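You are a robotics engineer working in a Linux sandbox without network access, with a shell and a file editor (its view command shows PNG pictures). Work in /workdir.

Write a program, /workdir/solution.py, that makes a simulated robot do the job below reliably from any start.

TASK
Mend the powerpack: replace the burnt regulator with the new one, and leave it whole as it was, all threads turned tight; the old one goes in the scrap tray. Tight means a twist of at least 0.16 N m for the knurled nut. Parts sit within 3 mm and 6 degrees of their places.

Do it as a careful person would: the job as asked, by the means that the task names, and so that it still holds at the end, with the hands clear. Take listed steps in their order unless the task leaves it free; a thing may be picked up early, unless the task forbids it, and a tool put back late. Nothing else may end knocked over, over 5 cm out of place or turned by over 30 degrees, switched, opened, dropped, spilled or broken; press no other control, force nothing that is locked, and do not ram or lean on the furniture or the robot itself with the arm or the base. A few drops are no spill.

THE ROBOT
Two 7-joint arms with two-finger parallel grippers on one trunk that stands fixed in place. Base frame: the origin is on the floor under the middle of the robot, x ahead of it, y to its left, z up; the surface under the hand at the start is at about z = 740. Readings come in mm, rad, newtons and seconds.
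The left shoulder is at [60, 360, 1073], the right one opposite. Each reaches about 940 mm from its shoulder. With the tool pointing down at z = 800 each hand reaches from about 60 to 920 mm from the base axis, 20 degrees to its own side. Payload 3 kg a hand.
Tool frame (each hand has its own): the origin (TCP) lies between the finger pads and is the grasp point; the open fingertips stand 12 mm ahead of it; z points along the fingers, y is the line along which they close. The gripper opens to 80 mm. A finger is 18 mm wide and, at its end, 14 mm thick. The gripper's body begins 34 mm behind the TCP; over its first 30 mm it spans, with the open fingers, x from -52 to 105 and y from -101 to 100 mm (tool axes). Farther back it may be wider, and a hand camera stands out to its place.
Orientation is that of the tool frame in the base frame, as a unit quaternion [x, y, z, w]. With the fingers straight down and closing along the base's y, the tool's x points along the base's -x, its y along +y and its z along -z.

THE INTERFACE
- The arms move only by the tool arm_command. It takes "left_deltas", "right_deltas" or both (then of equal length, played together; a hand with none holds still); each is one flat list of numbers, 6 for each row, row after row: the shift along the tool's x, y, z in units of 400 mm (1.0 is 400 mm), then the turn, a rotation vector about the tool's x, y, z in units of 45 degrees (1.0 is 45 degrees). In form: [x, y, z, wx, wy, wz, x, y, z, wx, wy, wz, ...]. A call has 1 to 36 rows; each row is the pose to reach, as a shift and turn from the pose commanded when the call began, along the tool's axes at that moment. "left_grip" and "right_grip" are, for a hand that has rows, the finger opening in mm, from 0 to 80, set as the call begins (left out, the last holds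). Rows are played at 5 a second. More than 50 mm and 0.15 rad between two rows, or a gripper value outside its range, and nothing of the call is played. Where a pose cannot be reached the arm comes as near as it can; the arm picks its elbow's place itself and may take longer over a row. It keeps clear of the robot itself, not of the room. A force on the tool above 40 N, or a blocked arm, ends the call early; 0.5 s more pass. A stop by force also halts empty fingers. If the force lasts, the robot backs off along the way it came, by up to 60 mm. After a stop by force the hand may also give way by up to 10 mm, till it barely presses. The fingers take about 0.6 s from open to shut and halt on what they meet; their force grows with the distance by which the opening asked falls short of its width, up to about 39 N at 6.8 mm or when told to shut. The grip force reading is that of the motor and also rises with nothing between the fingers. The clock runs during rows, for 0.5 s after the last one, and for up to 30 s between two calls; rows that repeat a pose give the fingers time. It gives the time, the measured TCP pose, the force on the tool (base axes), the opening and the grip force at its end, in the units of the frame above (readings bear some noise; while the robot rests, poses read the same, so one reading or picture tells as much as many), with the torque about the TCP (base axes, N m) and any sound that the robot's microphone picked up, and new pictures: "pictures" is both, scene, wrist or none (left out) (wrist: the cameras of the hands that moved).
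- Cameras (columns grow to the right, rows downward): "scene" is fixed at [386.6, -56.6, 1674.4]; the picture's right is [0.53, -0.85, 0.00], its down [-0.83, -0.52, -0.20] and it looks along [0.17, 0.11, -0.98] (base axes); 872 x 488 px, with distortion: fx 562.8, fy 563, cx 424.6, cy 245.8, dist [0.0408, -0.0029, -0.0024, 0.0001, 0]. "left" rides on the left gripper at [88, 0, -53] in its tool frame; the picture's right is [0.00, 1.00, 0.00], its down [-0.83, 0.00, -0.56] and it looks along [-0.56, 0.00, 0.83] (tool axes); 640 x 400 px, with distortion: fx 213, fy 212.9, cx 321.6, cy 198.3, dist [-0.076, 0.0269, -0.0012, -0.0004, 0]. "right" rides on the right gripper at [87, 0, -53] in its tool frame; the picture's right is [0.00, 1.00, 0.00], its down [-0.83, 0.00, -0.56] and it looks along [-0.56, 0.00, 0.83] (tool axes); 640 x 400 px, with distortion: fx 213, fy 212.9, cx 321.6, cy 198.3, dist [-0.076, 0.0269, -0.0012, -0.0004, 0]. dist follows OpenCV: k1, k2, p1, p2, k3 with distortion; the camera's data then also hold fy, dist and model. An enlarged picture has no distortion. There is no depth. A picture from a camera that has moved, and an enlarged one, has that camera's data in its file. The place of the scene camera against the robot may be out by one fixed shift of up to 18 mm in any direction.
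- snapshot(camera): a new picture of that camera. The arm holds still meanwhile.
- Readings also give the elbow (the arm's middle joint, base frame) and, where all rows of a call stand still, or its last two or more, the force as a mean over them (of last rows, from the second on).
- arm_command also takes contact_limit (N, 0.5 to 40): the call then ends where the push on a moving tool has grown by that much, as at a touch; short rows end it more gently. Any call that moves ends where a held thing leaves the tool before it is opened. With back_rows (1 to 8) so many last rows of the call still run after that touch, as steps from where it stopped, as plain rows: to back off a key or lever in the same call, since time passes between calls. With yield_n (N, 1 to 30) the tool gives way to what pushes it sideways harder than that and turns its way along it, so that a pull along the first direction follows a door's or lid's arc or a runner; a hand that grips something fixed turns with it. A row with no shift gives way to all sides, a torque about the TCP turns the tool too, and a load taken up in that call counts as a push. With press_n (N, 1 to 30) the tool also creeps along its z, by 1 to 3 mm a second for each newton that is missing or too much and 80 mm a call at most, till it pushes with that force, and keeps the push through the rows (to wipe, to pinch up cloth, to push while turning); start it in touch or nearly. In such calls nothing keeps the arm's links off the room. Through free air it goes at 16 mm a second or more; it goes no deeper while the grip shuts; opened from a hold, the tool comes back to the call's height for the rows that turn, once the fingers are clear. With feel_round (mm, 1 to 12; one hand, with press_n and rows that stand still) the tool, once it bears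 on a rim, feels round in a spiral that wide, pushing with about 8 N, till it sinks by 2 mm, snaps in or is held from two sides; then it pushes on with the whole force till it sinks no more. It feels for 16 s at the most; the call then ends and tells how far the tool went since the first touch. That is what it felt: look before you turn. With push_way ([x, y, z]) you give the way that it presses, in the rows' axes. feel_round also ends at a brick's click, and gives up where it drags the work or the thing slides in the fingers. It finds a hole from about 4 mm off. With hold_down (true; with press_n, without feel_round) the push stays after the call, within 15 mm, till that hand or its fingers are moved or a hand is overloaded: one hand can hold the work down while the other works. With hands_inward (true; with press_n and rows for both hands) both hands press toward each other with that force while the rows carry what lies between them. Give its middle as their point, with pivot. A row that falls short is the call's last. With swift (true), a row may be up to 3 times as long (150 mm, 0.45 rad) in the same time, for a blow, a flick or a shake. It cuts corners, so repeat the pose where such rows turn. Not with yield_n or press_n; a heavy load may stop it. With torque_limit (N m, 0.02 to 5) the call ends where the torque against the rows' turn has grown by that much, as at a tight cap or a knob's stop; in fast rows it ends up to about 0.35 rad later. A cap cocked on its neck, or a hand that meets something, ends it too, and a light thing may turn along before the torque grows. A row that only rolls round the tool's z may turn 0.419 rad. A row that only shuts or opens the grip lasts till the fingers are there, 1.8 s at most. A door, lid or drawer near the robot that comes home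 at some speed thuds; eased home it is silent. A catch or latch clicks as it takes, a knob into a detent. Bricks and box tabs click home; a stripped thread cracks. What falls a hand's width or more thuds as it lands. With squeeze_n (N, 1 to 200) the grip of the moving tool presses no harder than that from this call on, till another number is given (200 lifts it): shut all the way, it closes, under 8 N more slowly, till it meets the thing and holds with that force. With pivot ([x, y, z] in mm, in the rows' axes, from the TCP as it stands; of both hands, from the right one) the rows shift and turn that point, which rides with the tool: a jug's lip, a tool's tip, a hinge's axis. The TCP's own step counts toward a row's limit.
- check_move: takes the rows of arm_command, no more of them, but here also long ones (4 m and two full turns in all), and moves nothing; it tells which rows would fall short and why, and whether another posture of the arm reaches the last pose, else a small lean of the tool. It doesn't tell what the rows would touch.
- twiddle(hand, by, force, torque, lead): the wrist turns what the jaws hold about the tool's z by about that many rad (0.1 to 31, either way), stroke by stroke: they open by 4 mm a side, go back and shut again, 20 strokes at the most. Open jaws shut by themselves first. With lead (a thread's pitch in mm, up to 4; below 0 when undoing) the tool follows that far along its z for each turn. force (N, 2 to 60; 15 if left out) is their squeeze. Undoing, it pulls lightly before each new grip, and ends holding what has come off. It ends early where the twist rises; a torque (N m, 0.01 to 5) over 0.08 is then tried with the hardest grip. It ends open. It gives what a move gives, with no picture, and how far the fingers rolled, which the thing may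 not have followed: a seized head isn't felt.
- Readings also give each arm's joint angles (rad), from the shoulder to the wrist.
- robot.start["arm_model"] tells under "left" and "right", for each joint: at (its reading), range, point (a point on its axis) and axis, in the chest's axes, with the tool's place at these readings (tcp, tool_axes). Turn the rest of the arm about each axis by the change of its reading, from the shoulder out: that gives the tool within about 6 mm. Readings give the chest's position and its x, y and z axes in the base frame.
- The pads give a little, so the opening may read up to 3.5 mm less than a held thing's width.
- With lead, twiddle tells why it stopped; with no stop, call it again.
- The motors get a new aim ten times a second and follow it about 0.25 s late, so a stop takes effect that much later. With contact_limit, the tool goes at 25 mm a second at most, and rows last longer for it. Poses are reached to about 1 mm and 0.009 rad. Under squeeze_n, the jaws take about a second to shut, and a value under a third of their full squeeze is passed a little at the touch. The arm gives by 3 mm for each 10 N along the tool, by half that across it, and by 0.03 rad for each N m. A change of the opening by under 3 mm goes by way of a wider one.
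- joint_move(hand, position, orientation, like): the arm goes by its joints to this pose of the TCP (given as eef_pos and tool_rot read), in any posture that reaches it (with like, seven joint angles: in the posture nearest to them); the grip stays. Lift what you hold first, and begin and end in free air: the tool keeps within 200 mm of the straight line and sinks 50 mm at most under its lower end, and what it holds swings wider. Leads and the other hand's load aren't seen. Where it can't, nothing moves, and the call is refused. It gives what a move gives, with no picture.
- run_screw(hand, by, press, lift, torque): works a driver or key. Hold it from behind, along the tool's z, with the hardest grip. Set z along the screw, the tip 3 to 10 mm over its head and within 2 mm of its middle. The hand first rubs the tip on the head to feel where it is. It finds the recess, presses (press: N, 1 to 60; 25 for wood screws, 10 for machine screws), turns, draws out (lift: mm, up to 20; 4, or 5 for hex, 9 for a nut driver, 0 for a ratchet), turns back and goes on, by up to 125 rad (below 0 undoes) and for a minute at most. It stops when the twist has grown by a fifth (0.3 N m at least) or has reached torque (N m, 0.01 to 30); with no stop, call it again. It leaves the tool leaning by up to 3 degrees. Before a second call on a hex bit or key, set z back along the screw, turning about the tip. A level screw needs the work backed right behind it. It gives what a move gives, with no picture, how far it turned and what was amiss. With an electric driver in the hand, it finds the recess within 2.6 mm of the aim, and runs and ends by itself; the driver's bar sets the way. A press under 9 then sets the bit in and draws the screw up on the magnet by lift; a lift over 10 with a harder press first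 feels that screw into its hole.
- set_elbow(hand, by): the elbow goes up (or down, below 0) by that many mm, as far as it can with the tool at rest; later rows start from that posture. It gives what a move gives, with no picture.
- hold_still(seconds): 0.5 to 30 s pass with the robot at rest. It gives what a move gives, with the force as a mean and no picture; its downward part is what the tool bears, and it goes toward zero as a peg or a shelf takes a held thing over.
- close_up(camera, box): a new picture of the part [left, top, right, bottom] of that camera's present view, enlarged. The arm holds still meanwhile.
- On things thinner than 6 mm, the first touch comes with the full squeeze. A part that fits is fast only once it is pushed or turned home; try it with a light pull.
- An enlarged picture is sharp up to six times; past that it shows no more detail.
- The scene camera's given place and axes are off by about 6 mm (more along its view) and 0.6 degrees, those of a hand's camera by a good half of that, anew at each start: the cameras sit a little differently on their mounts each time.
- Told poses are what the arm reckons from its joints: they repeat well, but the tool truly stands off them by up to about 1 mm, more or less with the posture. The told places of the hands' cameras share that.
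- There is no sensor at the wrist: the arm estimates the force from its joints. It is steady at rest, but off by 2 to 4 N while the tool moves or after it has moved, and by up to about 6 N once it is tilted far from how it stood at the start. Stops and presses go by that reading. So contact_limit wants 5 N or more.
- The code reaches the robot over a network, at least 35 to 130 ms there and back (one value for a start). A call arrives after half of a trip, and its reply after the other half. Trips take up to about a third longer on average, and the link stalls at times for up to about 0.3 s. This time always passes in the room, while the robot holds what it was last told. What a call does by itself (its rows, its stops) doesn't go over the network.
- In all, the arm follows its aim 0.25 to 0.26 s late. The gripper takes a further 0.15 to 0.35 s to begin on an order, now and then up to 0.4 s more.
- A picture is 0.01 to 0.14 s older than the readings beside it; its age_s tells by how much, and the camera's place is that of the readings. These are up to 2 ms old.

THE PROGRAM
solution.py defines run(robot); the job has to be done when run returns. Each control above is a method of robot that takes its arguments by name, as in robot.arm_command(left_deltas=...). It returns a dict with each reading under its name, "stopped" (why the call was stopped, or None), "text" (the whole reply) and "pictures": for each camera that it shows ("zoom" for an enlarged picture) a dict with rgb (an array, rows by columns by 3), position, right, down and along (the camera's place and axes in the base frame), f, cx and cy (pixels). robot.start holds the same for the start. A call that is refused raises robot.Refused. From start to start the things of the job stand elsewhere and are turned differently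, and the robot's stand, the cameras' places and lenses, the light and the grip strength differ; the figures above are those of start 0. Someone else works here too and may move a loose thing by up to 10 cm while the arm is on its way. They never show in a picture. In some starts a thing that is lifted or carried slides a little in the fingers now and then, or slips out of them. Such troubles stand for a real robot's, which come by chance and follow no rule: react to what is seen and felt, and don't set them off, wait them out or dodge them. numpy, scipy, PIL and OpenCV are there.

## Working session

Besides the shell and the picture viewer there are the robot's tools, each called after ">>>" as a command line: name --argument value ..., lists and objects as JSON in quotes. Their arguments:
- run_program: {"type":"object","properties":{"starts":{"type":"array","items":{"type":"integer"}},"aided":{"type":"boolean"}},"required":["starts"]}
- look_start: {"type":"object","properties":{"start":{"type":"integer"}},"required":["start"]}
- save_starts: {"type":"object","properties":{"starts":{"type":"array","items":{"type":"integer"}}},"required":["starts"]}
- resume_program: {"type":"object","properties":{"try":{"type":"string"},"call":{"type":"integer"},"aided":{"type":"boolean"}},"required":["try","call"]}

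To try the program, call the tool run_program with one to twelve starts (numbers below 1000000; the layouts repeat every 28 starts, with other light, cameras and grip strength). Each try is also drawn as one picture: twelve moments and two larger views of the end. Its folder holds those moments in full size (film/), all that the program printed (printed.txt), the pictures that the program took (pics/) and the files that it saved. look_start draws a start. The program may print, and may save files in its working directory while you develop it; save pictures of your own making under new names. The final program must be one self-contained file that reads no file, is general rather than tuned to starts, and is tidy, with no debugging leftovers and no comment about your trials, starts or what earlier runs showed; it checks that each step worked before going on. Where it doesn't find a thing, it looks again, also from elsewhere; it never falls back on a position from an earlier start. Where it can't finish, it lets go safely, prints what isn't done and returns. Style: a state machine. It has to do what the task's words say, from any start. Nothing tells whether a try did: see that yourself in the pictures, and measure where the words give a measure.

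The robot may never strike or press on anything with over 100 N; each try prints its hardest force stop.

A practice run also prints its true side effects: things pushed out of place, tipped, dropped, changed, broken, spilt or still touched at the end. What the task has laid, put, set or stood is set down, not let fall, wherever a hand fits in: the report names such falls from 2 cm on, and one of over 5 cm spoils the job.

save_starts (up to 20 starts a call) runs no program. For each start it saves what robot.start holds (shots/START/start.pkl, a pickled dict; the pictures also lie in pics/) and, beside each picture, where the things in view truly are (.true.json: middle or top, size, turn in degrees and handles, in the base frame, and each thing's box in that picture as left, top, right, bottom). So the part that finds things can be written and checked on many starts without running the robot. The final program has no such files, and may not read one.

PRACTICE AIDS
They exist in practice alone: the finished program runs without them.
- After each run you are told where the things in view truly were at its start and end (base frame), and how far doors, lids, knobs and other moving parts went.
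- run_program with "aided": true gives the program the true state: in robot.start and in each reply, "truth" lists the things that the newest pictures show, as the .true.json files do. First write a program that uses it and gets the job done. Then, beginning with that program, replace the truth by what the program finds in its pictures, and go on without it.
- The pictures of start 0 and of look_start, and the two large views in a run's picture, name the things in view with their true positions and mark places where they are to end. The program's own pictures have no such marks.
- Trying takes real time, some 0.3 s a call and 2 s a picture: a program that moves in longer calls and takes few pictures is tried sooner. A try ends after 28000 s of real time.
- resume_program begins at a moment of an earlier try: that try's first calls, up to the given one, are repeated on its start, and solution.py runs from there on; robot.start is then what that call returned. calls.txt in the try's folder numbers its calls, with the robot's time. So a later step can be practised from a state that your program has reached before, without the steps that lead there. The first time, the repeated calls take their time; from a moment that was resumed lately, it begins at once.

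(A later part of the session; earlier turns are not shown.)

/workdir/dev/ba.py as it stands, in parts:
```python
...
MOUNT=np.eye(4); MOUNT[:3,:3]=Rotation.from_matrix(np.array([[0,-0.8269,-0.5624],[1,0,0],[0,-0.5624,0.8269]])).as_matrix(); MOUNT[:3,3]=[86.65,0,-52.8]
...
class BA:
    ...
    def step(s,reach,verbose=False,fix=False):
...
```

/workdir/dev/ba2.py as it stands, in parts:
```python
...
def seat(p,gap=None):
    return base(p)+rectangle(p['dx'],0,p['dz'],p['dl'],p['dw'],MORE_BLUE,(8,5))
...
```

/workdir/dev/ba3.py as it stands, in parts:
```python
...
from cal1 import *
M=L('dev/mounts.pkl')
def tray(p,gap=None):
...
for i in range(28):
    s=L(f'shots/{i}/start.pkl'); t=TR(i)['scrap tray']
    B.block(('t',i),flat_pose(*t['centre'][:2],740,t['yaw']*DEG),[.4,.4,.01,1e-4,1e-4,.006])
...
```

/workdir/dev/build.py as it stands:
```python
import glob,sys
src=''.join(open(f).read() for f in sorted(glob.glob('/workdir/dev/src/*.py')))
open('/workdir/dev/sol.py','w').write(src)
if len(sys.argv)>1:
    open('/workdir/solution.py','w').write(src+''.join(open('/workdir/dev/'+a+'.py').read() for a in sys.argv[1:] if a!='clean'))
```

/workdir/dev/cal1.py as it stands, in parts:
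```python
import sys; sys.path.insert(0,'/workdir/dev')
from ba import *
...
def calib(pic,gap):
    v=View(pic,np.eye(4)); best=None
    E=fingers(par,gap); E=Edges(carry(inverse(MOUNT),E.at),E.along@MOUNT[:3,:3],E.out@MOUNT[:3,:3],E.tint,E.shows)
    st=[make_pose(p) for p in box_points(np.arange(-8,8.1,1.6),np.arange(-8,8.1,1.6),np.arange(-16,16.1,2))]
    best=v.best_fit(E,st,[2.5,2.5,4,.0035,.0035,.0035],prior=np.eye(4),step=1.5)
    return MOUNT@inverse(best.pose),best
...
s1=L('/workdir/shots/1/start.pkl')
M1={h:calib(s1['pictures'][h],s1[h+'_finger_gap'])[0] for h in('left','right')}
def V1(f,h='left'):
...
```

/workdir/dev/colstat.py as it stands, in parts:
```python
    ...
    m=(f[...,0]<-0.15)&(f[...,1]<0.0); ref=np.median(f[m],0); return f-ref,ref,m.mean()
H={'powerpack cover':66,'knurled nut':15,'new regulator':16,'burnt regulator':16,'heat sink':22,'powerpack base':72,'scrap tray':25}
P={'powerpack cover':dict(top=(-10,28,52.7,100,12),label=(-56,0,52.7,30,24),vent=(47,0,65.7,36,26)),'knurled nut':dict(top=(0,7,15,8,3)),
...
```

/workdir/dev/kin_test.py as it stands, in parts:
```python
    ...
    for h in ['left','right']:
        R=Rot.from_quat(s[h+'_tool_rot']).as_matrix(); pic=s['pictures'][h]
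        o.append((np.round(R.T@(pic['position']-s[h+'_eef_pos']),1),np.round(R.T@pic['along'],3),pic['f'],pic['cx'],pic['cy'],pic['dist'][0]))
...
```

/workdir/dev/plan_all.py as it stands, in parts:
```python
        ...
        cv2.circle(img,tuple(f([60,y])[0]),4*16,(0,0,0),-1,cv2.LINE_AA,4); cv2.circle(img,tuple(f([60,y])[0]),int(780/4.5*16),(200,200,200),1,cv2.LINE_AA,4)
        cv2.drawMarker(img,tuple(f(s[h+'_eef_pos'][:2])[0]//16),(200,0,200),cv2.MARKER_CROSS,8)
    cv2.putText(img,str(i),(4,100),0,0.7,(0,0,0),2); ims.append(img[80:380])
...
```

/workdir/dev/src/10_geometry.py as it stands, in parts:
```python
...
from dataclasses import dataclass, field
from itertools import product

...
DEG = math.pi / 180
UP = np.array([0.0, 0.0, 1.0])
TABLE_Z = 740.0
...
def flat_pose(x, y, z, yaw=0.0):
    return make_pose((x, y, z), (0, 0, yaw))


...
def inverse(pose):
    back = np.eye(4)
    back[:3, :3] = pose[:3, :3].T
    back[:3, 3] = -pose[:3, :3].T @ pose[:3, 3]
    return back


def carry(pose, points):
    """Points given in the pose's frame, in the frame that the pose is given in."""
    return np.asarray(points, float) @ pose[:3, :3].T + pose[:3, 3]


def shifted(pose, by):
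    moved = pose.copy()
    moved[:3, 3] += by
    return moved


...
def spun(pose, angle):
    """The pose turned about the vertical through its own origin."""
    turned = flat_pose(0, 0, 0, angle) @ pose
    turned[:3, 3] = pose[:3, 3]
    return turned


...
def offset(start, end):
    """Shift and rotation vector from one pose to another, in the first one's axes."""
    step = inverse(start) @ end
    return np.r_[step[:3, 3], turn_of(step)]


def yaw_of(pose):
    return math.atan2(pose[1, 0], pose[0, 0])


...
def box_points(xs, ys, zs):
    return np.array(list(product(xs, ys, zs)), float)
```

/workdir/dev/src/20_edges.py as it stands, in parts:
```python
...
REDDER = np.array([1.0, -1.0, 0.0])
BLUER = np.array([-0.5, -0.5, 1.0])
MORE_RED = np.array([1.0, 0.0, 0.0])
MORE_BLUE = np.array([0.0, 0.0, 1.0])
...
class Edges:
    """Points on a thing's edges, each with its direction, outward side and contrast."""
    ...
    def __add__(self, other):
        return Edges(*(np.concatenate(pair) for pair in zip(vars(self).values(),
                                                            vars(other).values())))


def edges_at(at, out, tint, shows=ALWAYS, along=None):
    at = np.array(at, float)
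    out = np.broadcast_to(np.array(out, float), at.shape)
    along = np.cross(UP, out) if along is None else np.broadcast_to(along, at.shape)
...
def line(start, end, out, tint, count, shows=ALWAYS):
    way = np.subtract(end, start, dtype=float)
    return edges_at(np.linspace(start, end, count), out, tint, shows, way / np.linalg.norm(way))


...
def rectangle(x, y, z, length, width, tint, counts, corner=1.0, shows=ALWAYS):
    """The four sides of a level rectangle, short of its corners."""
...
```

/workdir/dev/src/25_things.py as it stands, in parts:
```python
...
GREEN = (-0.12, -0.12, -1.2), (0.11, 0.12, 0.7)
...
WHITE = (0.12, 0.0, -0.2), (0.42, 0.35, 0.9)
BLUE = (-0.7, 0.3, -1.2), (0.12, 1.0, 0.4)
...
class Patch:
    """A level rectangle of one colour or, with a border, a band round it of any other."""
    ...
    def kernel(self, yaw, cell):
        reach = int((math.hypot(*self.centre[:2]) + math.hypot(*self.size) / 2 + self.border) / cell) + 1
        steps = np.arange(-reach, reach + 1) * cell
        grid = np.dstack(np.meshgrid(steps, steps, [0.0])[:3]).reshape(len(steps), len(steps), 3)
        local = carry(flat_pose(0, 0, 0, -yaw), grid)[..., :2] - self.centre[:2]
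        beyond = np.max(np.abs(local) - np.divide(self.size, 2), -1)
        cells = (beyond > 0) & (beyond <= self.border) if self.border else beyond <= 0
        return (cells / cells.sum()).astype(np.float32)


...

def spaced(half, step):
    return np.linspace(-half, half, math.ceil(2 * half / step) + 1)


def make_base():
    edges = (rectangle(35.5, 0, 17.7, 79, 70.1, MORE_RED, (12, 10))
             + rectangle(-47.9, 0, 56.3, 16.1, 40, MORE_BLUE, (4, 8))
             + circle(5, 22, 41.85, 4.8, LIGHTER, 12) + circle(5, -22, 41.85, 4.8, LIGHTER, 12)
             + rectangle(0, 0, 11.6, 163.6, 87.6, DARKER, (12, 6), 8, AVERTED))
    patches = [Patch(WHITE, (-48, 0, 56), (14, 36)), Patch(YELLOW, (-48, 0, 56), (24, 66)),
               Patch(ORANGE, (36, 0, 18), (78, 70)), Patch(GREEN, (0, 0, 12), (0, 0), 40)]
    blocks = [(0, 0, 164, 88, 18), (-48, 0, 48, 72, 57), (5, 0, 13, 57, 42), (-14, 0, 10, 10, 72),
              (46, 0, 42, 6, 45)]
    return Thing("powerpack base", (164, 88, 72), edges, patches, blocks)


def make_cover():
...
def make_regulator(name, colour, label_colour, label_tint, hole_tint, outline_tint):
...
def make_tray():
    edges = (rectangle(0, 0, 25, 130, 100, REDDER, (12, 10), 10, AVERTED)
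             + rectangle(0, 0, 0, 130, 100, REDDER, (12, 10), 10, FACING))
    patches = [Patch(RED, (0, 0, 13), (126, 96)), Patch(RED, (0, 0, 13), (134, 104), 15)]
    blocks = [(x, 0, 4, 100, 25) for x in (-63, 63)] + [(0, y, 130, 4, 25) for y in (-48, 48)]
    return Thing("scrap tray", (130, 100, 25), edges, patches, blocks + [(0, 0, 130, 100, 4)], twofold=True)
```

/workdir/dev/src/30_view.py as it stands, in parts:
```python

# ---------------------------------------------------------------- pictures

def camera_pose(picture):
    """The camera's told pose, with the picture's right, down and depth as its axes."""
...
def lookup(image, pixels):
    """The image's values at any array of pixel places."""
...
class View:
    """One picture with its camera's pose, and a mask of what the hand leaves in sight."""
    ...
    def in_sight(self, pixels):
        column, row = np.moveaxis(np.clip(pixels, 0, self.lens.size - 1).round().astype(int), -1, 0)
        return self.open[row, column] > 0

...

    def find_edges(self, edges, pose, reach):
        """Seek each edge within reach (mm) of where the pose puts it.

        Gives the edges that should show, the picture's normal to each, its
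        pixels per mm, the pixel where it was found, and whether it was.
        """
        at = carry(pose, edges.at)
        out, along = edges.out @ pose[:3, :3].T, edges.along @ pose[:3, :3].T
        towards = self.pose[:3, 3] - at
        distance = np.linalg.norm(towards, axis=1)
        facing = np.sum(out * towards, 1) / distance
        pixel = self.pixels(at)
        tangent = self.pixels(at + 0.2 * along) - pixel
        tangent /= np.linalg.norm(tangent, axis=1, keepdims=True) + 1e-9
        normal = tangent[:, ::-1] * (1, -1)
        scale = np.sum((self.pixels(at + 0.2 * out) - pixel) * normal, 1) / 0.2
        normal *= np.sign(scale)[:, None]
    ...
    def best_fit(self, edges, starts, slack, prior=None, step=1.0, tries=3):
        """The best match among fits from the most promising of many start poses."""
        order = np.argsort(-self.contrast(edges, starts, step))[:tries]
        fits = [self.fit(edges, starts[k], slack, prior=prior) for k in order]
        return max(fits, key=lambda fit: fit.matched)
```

View /workdir/view/m.png

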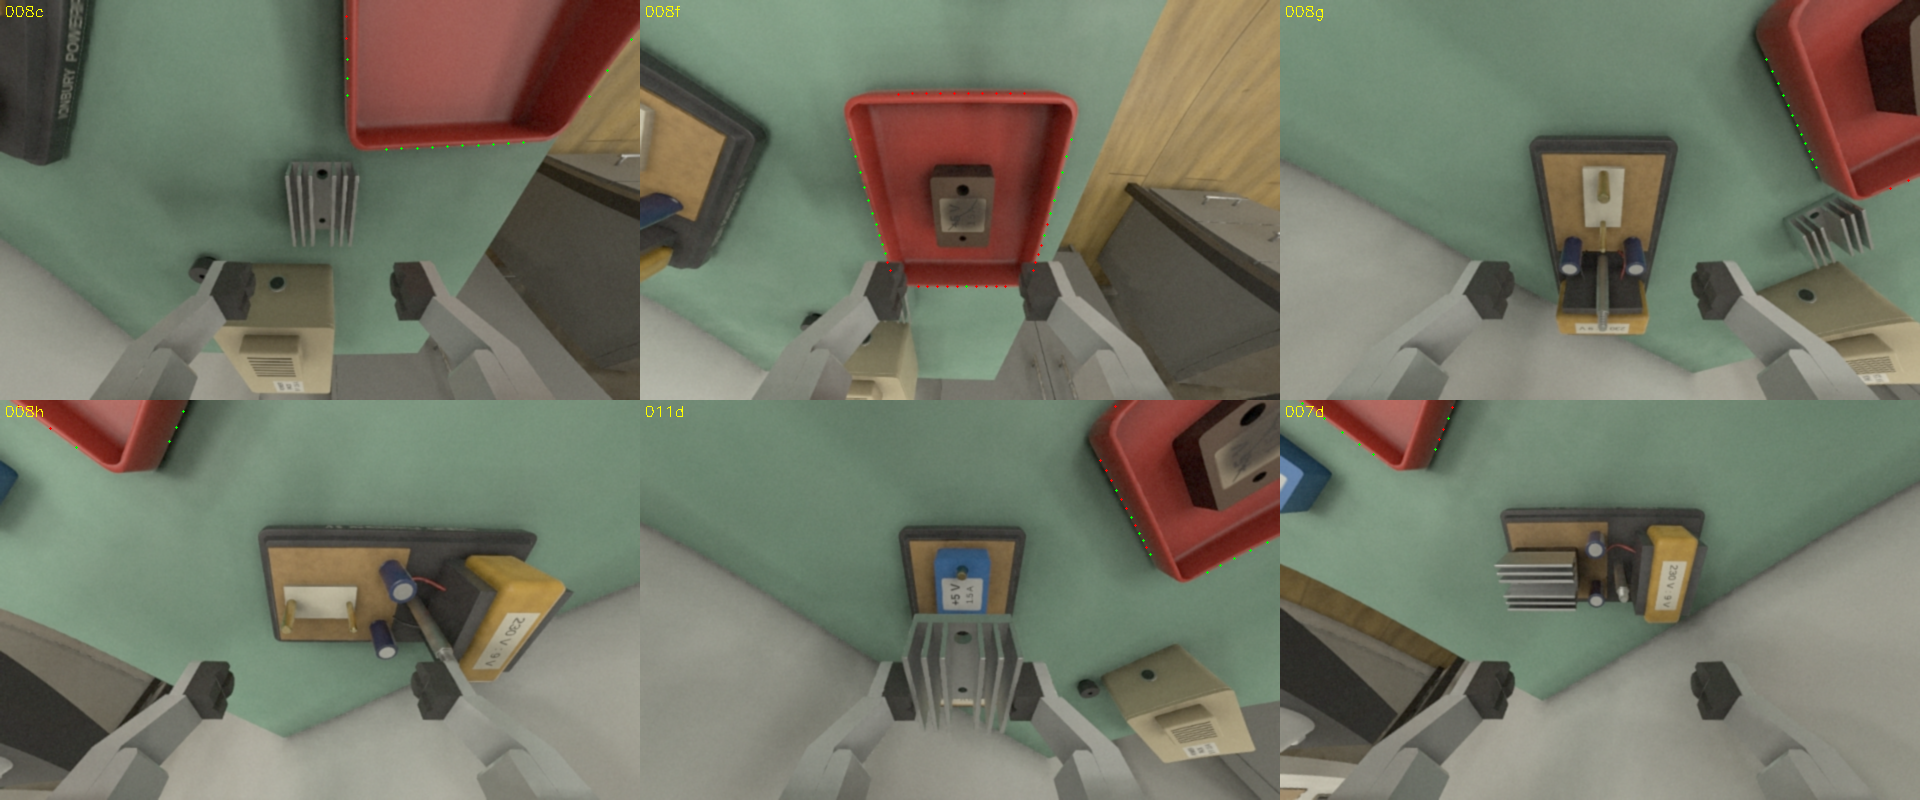

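```bash
cd /workdir && python3 - <<'EOF'
import re
p='dev/src/25_things.py'; s=open(p).read()
s=s.replace("rectangle(0, 0, 25, 130, 100, REDDER","rectangle(0, 0, 24, 130, 100, REDDER").replace("rectangle(0, 0, 0, 130, 100, REDDER","rectangle(0, 0, 1, 126, 97, REDDER")
s=s.replace("""        grid = np.dstack(np.meshgrid(steps, steps, [0.0])[:3]).reshape(len(steps), len(steps), 3)
        local = carry(flat_pose(0, 0, 0, -yaw), grid)[..., :2] - self.centre[:2]
""","""        local = carry(flat_pose(0, 0, 0, -yaw), level_grid(steps, steps))[..., :2] - self.centre[:2]
""")
s=s.replace('''def spaced(half, step):
    return np.linspace(-half, half, math.ceil(2 * half / step) + 1)


''','')
s=s.replace(", Patch(GREEN, (0, 0, 12), (0, 0), 40)]",",\n               Patch(GREEN, (0, 0, 12), (0, 0), 40)]")
open(p,'w').write(s)
p='dev/src/10_geometry.py'; s=open(p).read()
s+='''

def level_grid(xs, ys):
    """Points at height zero, in rows along x and columns along y."""
    return box_points(xs, ys, [0]).reshape(len(xs), len(ys), 3)


def spaced(half, step):
    """Even steps from -half to half, none longer than step."""
    return np.linspace(-half, half, math.ceil(2 * half / step) + 1)
'''
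s=s.replace("    return np.array(list(product(xs, ys, zs)), float)","    return np.stack(np.meshgrid(xs, ys, zs, indexing=\"ij\"), -1).reshape(-1, 3).astype(float)")
open(p,'w').write(s)
p='dev/src/20_edges.py'; s=open(p).read()
s=s.replace("BLUER = ","GREENER = np.array([-0.5, 1.0, -0.5])\nBLUER = ")
s=s.replace('''                                                            vars(other).values())))
''','''                                                            vars(other).values())))

    def moved(self, pose):
        turn = pose[:3, :3].T
        return Edges(carry(pose, self.at), self.along @ turn, self.out @ turn, self.tint, self.shows)
''')
open(p,'w').write(s)
p='dev/src/30_view.py'; s=open(p).read()
s=s.replace('''    def find_edges(self''','''    @cached_property
    def colours(self):
        """Each pixel's colour against the table's, which cancels the light and the camera's cast."""
        red, green, blue = np.moveaxis(np.log(self.rgb + 8), -1, 0)
        colours = np.dstack([red - green, blue - green, green])
        greenish = (red + blue - 2 * green < -0.27) & (red - green < -0.05) & (blue - green < 0.05)
        return colours - np.median(colours[greenish] if greenish.any() else colours.reshape(-1, 3), 0)

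    def likeness(self, colour, points, unseen=0.0):
        """How far each point shows the colour, from 0 to 1."""
        pixels = self.pixels(points)
        shows = lookup(cv2.inRange(self.colours, *colour), pixels) / np.float32(255)
        return np.where(self.in_sight(pixels), shows, np.float32(unseen))

    def find_edges(self''')
s=s.replace('''        at = carry(pose, edges.at)
        out, along = edges.out @ pose[:3, :3].T, edges.along @ pose[:3, :3].T
''','''        at, along, out, _, _ = vars(edges.moved(pose)).values()
''')
open(p,'w').write(s)
p='dev/src/10_geometry.py'; s=open(p).read()
s=s.replace("from itertools import product","from functools import cached_property\nfrom itertools import product")
open(p,'w').write(s)
EOF
cat > dev/src/35_find.py <<'EOF'


# ---------------------------------------------------------------- finding things

# How far a thing that stands on something level may stray in a fit, freedom by freedom.
STANDING = (5, 5, 0.3, 0.003, 0.003, 0.1)


class Table:
    """The table top; its frame has x along it and y towards the wall behind it."""

    def __init__(self, pose, half):
        self.pose, self.half = pose, np.array(half, float)

    @staticmethod
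    def find(views):
        """The rectangle round the largest green area in these views, or None."""
        cell = 4
        grid = level_grid(np.arange(-200, 1400, cell), np.arange(-1100, 1100, cell)) + UP * TABLE_Z
        green = np.max([view.likeness(GREEN, grid) for view in views], 0) > 0.5
        green = cv2.morphologyEx(green.astype(np.uint8), cv2.MORPH_OPEN, np.ones((5, 5)))
        count, labels, sizes, _ = cv2.connectedComponentsWithStats(green)
        if count < 2 or sizes[1:, cv2.CC_STAT_AREA].max() * cell ** 2 < 1e5:
            return None
        top = grid[labels == 1 + np.argmax(sizes[1:, cv2.CC_STAT_AREA])][:, :2]
        middle, (length, width), angle = cv2.minAreaRect(top.astype(np.float32))
        if length < width:
            length, width, angle = width, length, angle + 90
        pose = flat_pose(*middle, TABLE_Z, angle * DEG)
        if pose[:2, 1] @ middle < 0:
            pose = spun(pose, math.pi)
        table = Table(pose, (length / 2, width / 2))
        for view in views:
            table.refine(view)
        return table

    def refine(self, view):
        """Match the edge along the wall, where this view shows it from near enough."""
        a, b = self.half
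        edge = line((20 - a, b, 0), (a - 20, b, 0), (0, 1, 0), GREENER, 120)
        fit = view.fit(edge, self.pose, (0.01, 4, 0.01, 1e-5, 1e-5, 0.005), reaches=(10, 6, 4, 3))
        if fit.matched >= 25:
            self.pose = fit.pose

    def local(self, points):
        return carry(inverse(self.pose), points)

    def to_wall(self, points):
        return self.half[1] + 2 - self.local(points)[..., 1]

    def to_rim(self, points):
        return np.min(self.half - np.abs(self.local(points)[..., :2]), -1)

    def grid(self, cell, margin=0.0):
        xs, ys = (np.arange(-half - margin, half + margin, cell) for half in self.half)
        return carry(self.pose, level_grid(xs, ys))


def sightings(view, thing, table, count=3):
    """Rough poses, each with its score, where the view's colours suggest the thing; best first."""
    cell = 3
    grid = table.grid(cell, 30)
    foot = thing.seat[2] if thing.seated else 0
    layers = [view.likeness(patch.colour, grid + UP * (foot + patch.centre[2]), 0.25)
              for patch in thing.patches]
    yaws = [0] if thing.round else np.arange(0, 180 if thing.twofold else 360, 7.5) * DEG
    scores = np.ones((len(yaws),) + grid.shape[:2], np.float32)
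    for score, yaw in zip(scores, yaws):
        for patch, layer in zip(thing.patches, layers):
            share = cv2.filter2D(layer, -1, patch.kernel(yaw, cell))
            score *= 1 - share if patch.border else share
    best, found = scores.max(0), []
    for _ in range(count):
        cell_at = np.unravel_index(np.argmax(best), best.shape)
        if best[cell_at] < 0.1:
            break
        yaw = yaw_of(table.pose) + yaws[np.argmax(scores[(slice(None), *cell_at)])]
        found.append((float(best[cell_at]), flat_pose(*grid[cell_at][:2], TABLE_Z + foot, yaw)))
        best[np.linalg.norm(grid - grid[cell_at], axis=2) < thing.size[1]] = 0
    return found


def match(view, thing, guess, doubt, slack=STANDING, either_way=False):
    """The fit of a thing whose outline lies within doubt (mm) of where the guess puts it."""
    turns = [0] if thing.round else spaced(doubt, 1.6) / (thing.size[0] / 2)
    shifts = box_points(spaced(doubt, 1.6), spaced(doubt, 1.6), [0])
    if thing.round:
        slack = (*slack[:5], 1e-4)
    fits = []
    for way in (0, math.pi) if either_way and thing.twofold else (0,):
        turned = [guess @ flat_pose(0, 0, 0, way + turn) for turn in turns]
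        starts = [shifted(pose, guess[:3, :3] @ shift) for pose in turned for shift in shifts]
        fits.append(view.best_fit(thing.edges, starts, slack))
    return max(fits, key=lambda fit: fit.matched)
EOF
cat > dev/t.py <<'EOF'
import sys; sys.path.insert(0,'/workdir/dev')
from cal1 import *
import time
M=L('dev/mounts.pkl')
T=dict(cover=make_cover(),new=make_regulator('new',BLUE,WHITE,MORE_RED,-MORE_BLUE,BLUER),tray=make_tray()); T['cover'].seated=True
N=dict(cover='powerpack cover',new='new regulator',tray='scrap tray')
mm=[]
for i in list(range(28))+list(range(900,920)):
    s=L(f'shots/{i}/start.pkl'); V=[]; tr=TR(i); t0=time.time()
    for h in('left','right'):
        if (i,h) not in M: M[i,h]=calib(s['pictures'][h],s[h+'_finger_gap'])[0]
        V.append(View(s['pictures'][h],camera_pose(s['pictures'][h])@inverse(MOUNT)@M[i,h]))
        tool=np.eye(4); tool[:3,:3]=Rotation.from_quat(s[h+'_tool_rot']).as_matrix(); tool[:3,3]=s[h+'_eef_pos']
        mm.append(offset(tool@MOUNT,camera_pose(s['pictures'][h])))
    tab=Table.find(V); t1=time.time()
    o='%d tab %s yaw %.1f wall %.1f'%(i,(tab.half*2).round(),yaw_of(tab.pose)/DEG,tab.to_wall(np.zeros(3)))
    for k,th in T.items():
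        o+=' | '+k
        for v in V:
            S=sightings(v,th,tab)
            if not S: o+=' --'; continue
            sc,p=S[0]; t=tr[N[k]]; per=180 if th.twofold else 360
            o+=' %.2f(%.0f,%.0f)%s'%(sc,np.linalg.norm(p[:2,3]-t['centre'][:2]),(yaw_of(p)/DEG-t['yaw']+per/2)%per-per/2,'+%.2f'%S[1][0] if len(S)>1 else '')
    print(o,'%.1f %.1f'%(t1-t0,time.time()-t1))
pickle.dump(M,open('dev/mounts.pkl','wb')); print(np.mean(mm,0),np.std(mm,0),np.abs(mm).max(0))
EOF
python3 dev/build.py; python3 dev/t.py
```

```text
0 tab [639. 402.] yaw -134.9 wall 649.3 | cover 0.67(2,3)+0.36 0.36(52,-27)+0.29 | new 0.94(3,1) 0.86(0,1) | tray 0.98(2,-0)+0.22 0.76(16,-0)+0.24 0.1 1.5
1 tab [643. 403.] yaw -134.9 wall 598.9 | cover 0.58(38,-55)+0.51 0.52(54,-18)+0.26 | new 0.94(1,1) 0.89(3,1) | tray 0.95(5,-4)+0.22 0.83(4,-4)+0.23 0.1 1.6
2 tab [631. 407.] yaw -135.1 wall 746.9 | cover 0.67(3,-2)+0.21 0.83(2,-2)+0.17 | new 0.92(2,0) 0.87(2,0) | tray 0.91(6,-0)+0.22 0.96(6,-0)+0.22 0.1 1.4
3 tab [608. 412.] yaw -179.8 wall 699.9 | cover 0.59(2,-1)+0.30 0.85(2,-1)+0.35 | new 0.78(1,5) 0.91(2,5) | tray 0.80(5,-4)+0.23 0.97(4,3)+0.21 0.1 1.4
4 tab [636. 402.] yaw -134.9 wall 648.5 | cover 0.74(40,-87)+0.42 0.62(4,3)+0.43 | new 0.87(1,3) 0.94(3,3) | tray 0.92(4,0)+0.22 0.85(3,0)+0.23 0.1 1.4
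5 tab [636. 407.] yaw -134.9 wall 748.4 | cover 0.67(5,0)+0.25 0.69(2,0)+0.25 | new 0.90(3,-1) 0.97(1,-1) | tray 0.92(10,0)+0.23 0.86(17,0)+0.29 0.1 1.5
6 tab [634. 407.] yaw -134.8 wall 748.4 | cover 0.64(1,-2)+0.23 0.70(7,-2)+0.11 | new 0.75(1,2) 0.95(2,2) | tray 0.90(12,0)+0.22 0.79(17,0)+0.32 0.1 1.4
7 tab [636. 404.] yaw -135.0 wall 598.5 | cover 0.68(3,2)+0.21 0.72(1,2)+0.20 | new 0.88(1,1) 0.87(3,1) | tray 0.94(8,0)+0.22 0.81(26,0)+0.37 0.1 1.4
8 tab [639. 396.] yaw -135.1 wall 597.4 | cover 0.62(54,-88)+0.53 0.65(65,-88)+0.54 | new -- 0.93(2,0) | tray 0.78(7,-1)+0.24 0.91(7,-1)+0.21 0.1 1.4
9 tab [628. 408.] yaw 180.0 wall 648.5 | cover 0.54(8,3)+0.29 0.79(3,3)+0.28 | new 0.89(5,1) 0.93(1,1) | tray 0.84(11,-0)+0.23 0.84(3,-0)+0.23 0.1 1.4
10 tab [634. 410.] yaw -135.3 wall 698.3 | cover 0.65(60,-140)+0.44 0.68(6,3)+0.20 | new 0.83(2,-5) 0.96(2,3) | tray 0.82(9,-0)+0.22 0.81(4,-0)+0.32 0.1 1.4
11 tab [631. 419.] yaw -135.2 wall 747.9 | cover 0.60(3,-1)+0.31 0.77(3,-1)+0.13 | new 0.80(5,-5) 0.75(1,2) | tray 0.73(7,-0)+0.21 0.68(25,7)+0.29 0.1 1.4
12 tab [628. 407.] yaw -135.0 wall 698.2 | cover 0.67(3,-2)+0.28 0.79(1,-2)+0.29 | new 0.91(3,2) 0.98(1,2) | tray 0.94(4,0)+0.22 0.91(12,0)+0.23 0.1 1.4
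13 tab [636. 399.] yaw -135.0 wall 646.4 | cover 0.72(44,-93)+0.38 0.64(4,5)+0.41 | new 0.93(1,-3) 0.93(1,5) | tray 0.81(3,-5)+0.24 0.84(11,-5)+0.22 0.1 1.4
14 tab [636. 396.] yaw -134.9 wall 646.4 | cover 0.79(4,1)+0.55 0.65(4,1)+0.40 | new 0.27(2,-19) 0.94(3,-4) | tray 0.98(5,0)+0.22 0.81(12,0)+0.33 0.1 1.5
15 tab [633. 407.] yaw -135.0 wall 697.1 | cover 0.66(3,0)+0.35 0.45(2,0)+0.30 | new 0.89(2,2) 0.89(2,2) | tray 0.93(7,0)+0.22 0.81(20,0)+0.37 0.1 1.5
16 tab [631. 407.] yaw -135.1 wall 697.2 | cover 0.68(3,-2)+0.40 0.73(1,-2)+0.51 | new 0.90(1,2) 0.93(4,2) | tray 0.85(11,-0)+0.22 0.81(16,-0)+0.33 0.1 1.3
17 tab [634. 410.] yaw -135.0 wall 697.7 | cover 0.56(7,2)+0.22 0.80(4,2)+0.13 | new 0.84(6,-3) 0.89(1,4) | tray 0.93(7,0)+0.21 0.92(11,0)+0.22 0.1 1.4
18 tab [638. 397.] yaw -134.9 wall 700.0 | cover 0.66(1,-2)+0.34 0.73(3,-2)+0.38 | new 0.55(3,8) 0.92(2,0) | tray 0.97(3,-3)+0.22 0.83(4,-3)+0.24 0.1 1.4
19 tab [631. 407.] yaw -135.0 wall 698.7 | cover 0.63(1,-2)+0.43 0.55(26,-24)+0.22 | new 0.77(2,-3) 0.88(2,4) | tray 0.92(8,0)+0.22 0.88(24,0)+0.23 0.1 1.4
20 tab [634. 396.] yaw -134.9 wall 595.8 | cover 0.71(43,-104)+0.45 0.69(58,-97)+0.45 | new -- 0.93(4,2) | tray 0.83(2,1)+0.24 0.91(5,1)+0.22 0.1 1.4
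21 tab [636. 404.] yaw -135.4 wall 699.4 | cover 0.68(2,-1)+0.36 0.59(5,-1)+0.24 | new 0.63(5,10) 0.92(4,10) | tray 0.93(5,-0)+0.22 0.77(21,-0)+0.30 0.1 1.4
22 tab [634. 404.] yaw -134.9 wall 697.5 | cover 0.57(2,2)+0.39 0.68(2,2)+0.14 | new 0.79(1,-1) 0.97(1,-1) | tray 0.91(7,0)+0.22 0.87(9,0)+0.24 0.1 1.3
23 tab [631. 416.] yaw -135.1 wall 697.6 | cover 0.64(4,1)+0.21 0.82(7,1)+0.13 | new 0.74(1,1) 0.96(2,1) | tray 0.84(16,-0)+0.22 0.88(3,-0)+0.23 0.1 1.3
24 tab [642. 402.] yaw -135.0 wall 645.2 | cover 0.68(40,-89)+0.49 0.50(38,-89)+0.32 | new 0.95(2,4) 0.83(6,4) | tray 0.87(12,-2)+0.22 0.59(39,-54) 0.1 1.4
25 tab [639. 402.] yaw -134.8 wall 597.9 | cover 0.69(42,-100)+0.43 0.52(27,-25)+0.41 | new 0.87(2,3) 0.97(2,3) | tray 0.89(9,0)+0.22 0.85(17,0)+0.30 0.1 1.4
26 tab [639. 416.] yaw -134.7 wall 797.5 | cover 0.56(5,-2)+0.42 0.58(8,-2)+0.21 | new 0.81(2,8) 0.95(2,0) | tray 0.89(12,0)+0.21 0.57(21,23)+0.14 0.1 1.5
27 tab [636. 410.] yaw -135.2 wall 700.6 | cover 0.67(41,-89)+0.53 0.57(39,-29)+0.51 | new 0.91(2,-2) 0.84(1,-2) | tray 0.92(7,-0)+0.22 0.80(13,-0)+0.37 0.1 1.4
900 tab [638. 402.] yaw -135.2 wall 648.5 | cover 0.76(45,-87)+0.39 0.62(8,3)+0.44 | new 0.90(2,-5) 0.94(4,2) | tray 0.95(5,-0)+0.22 0.85(3,-0)+0.24 0.3 1.6
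901 tab [636. 404.] yaw -134.9 wall 747.7 | cover 0.67(2,0)+0.27 0.69(5,0)+0.20 | new 0.89(2,-1) 0.91(2,-1) | tray 0.94(7,0)+0.22 0.87(24,0)+0.28 0.2 1.6
902 tab [634. 421.] yaw -134.9 wall 749.1 | cover 0.65(4,-2)+0.34 0.81(2,-2)+0.11 | new 0.72(4,-13) 0.92(2,2) | tray 0.84(15,0)+0.21 0.82(14,0)+0.29 0.2 1.4
903 tab [631. 399.] yaw -135.1 wall 597.5 | cover 0.69(2,2)+0.27 0.80(3,2)+0.19 | new 0.85(4,1) 0.94(0,1) | tray 0.92(5,-0)+0.22 0.82(18,-0)+0.33 0.2 1.4
904 tab [642. 396.] yaw -134.8 wall 598.3 | cover 0.67(51,-110)+0.53 0.65(74,-87)+0.46 | new 0.57(5,-14) 0.87(2,1) | tray 0.99(2,-1)+0.22 0.88(13,-1)+0.19 0.2 1.4
905 tab [560. 408.] yaw -179.7 wall 650.9 | cover 0.46(25,-19)+0.28 0.90(3,4)+0.24 | new 0.87(2,2) 0.93(2,2) | tray 0.79(9,0)+0.24 0.91(2,0)+0.22 0.3 1.3
906 tab [631. 402.] yaw -134.7 wall 698.0 | cover 0.58(4,-4)+0.47 0.66(4,3)+0.22 | new 0.89(1,-4) 0.97(4,3) | tray 0.93(4,0)+0.22 0.82(9,0)+0.30 0.2 1.4
907 tab [625. 413.] yaw -134.6 wall 748.5 | cover 0.67(2,-0)+0.23 0.79(2,-0)+0.15 | new 0.84(3,3) 0.84(5,-5) | tray 0.87(8,0)+0.21 0.82(12,0)+0.31 0.2 1.4
908 tab [634. 402.] yaw -135.0 wall 698.1 | cover 0.68(0,-2)+0.24 0.75(6,-2)+0.30 | new 0.95(2,2) 0.98(2,2) | tray 0.96(9,0)+0.23 0.89(23,0)+0.22 0.2 1.4
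909 tab [635. 398.] yaw -134.9 wall 648.7 | cover 0.70(52,-107)+0.32 0.60(3,5)+0.44 | new 0.94(3,-2) 0.92(3,5) | tray 0.91(5,3)+0.23 0.78(14,-4)+0.24 0.2 1.4
910 tab [636. 404.] yaw -135.2 wall 650.4 | cover 0.71(45,-97)+0.34 0.67(4,0)+0.41 | new 0.94(0,-4) 0.94(3,-4) | tray 0.88(5,-0)+0.22 0.81(24,-0)+0.35 0.3 1.5
911 tab [642. 404.] yaw -134.8 wall 698.0 | cover 0.66(4,0)+0.38 0.76(2,0)+0.29 | new 0.89(1,2) 0.85(2,-5) | tray 0.87(12,0)+0.22 0.81(11,0)+0.31 0.2 1.4
912 tab [628. 407.] yaw -135.0 wall 699.8 | cover 0.68(36,-84)+0.53 0.77(3,-2)+0.48 | new 0.92(4,2) 0.93(5,2) | tray 0.92(4,0)+0.22 0.81(3,0)+0.25 0.2 1.3
913 tab [630. 405.] yaw -134.7 wall 698.9 | cover 0.58(6,2)+0.21 0.60(2,2)+0.20 | new 0.91(5,4) 0.90(3,-3) | tray 0.94(1,0)+0.22 0.86(16,0)+0.19 0.2 1.5
914 tab [645. 404.] yaw -134.8 wall 698.2 | cover 0.51(53,-85)+0.39 0.54(41,-77)+0.48 | new 0.26(5,8) 0.95(3,0) | tray 0.97(6,-3)+0.22 0.79(10,5)+0.34 0.2 1.5
915 tab [631. 404.] yaw -135.1 wall 697.1 | cover 0.56(3,-2)+0.42 0.62(5,-2)+0.14 | new 0.80(2,-4) 0.91(2,-4) | tray 0.93(7,-0)+0.22 0.91(15,-0)+0.22 0.3 1.5
916 tab [634. 399.] yaw -135.2 wall 597.2 | cover 0.73(45,-97)+0.48 0.65(66,-97)+0.46 | new 0.76(2,2) 0.95(1,2) | tray 0.92(5,1)+0.22 0.87(6,1)+0.24 0.2 1.4
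917 tab [634. 410.] yaw -135.2 wall 697.8 | cover 0.68(2,-1)+0.38 0.77(2,-1)+0.24 | new 0.85(2,10) 0.95(2,2) | tray 0.91(10,-0)+0.22 0.86(9,-0)+0.26 0.2 1.4
918 tab [634. 396.] yaw -135.0 wall 698.0 | cover 0.73(2,2)+0.37 0.71(8,-6)+0.14 | new 0.76(2,-1) 0.95(4,-1) | tray 0.95(5,0)+0.22 0.89(3,0)+0.22 0.2 1.3
919 tab [642. 410.] yaw -135.0 wall 698.5 | cover 0.66(3,1)+0.21 0.70(6,1)+0.20 | new 0.73(3,1) 0.86(1,1) | tray 0.88(9,-0)+0.22 0.81(37,-8)+0.14 0.2 1.5
[ 0.07  0.    0.02  0.   -0.   -0.  ] [0.26 0.3  0.29 0.   0.   0.  ] [0.74 1.87 1.53 0.   0.   0.  ]
```

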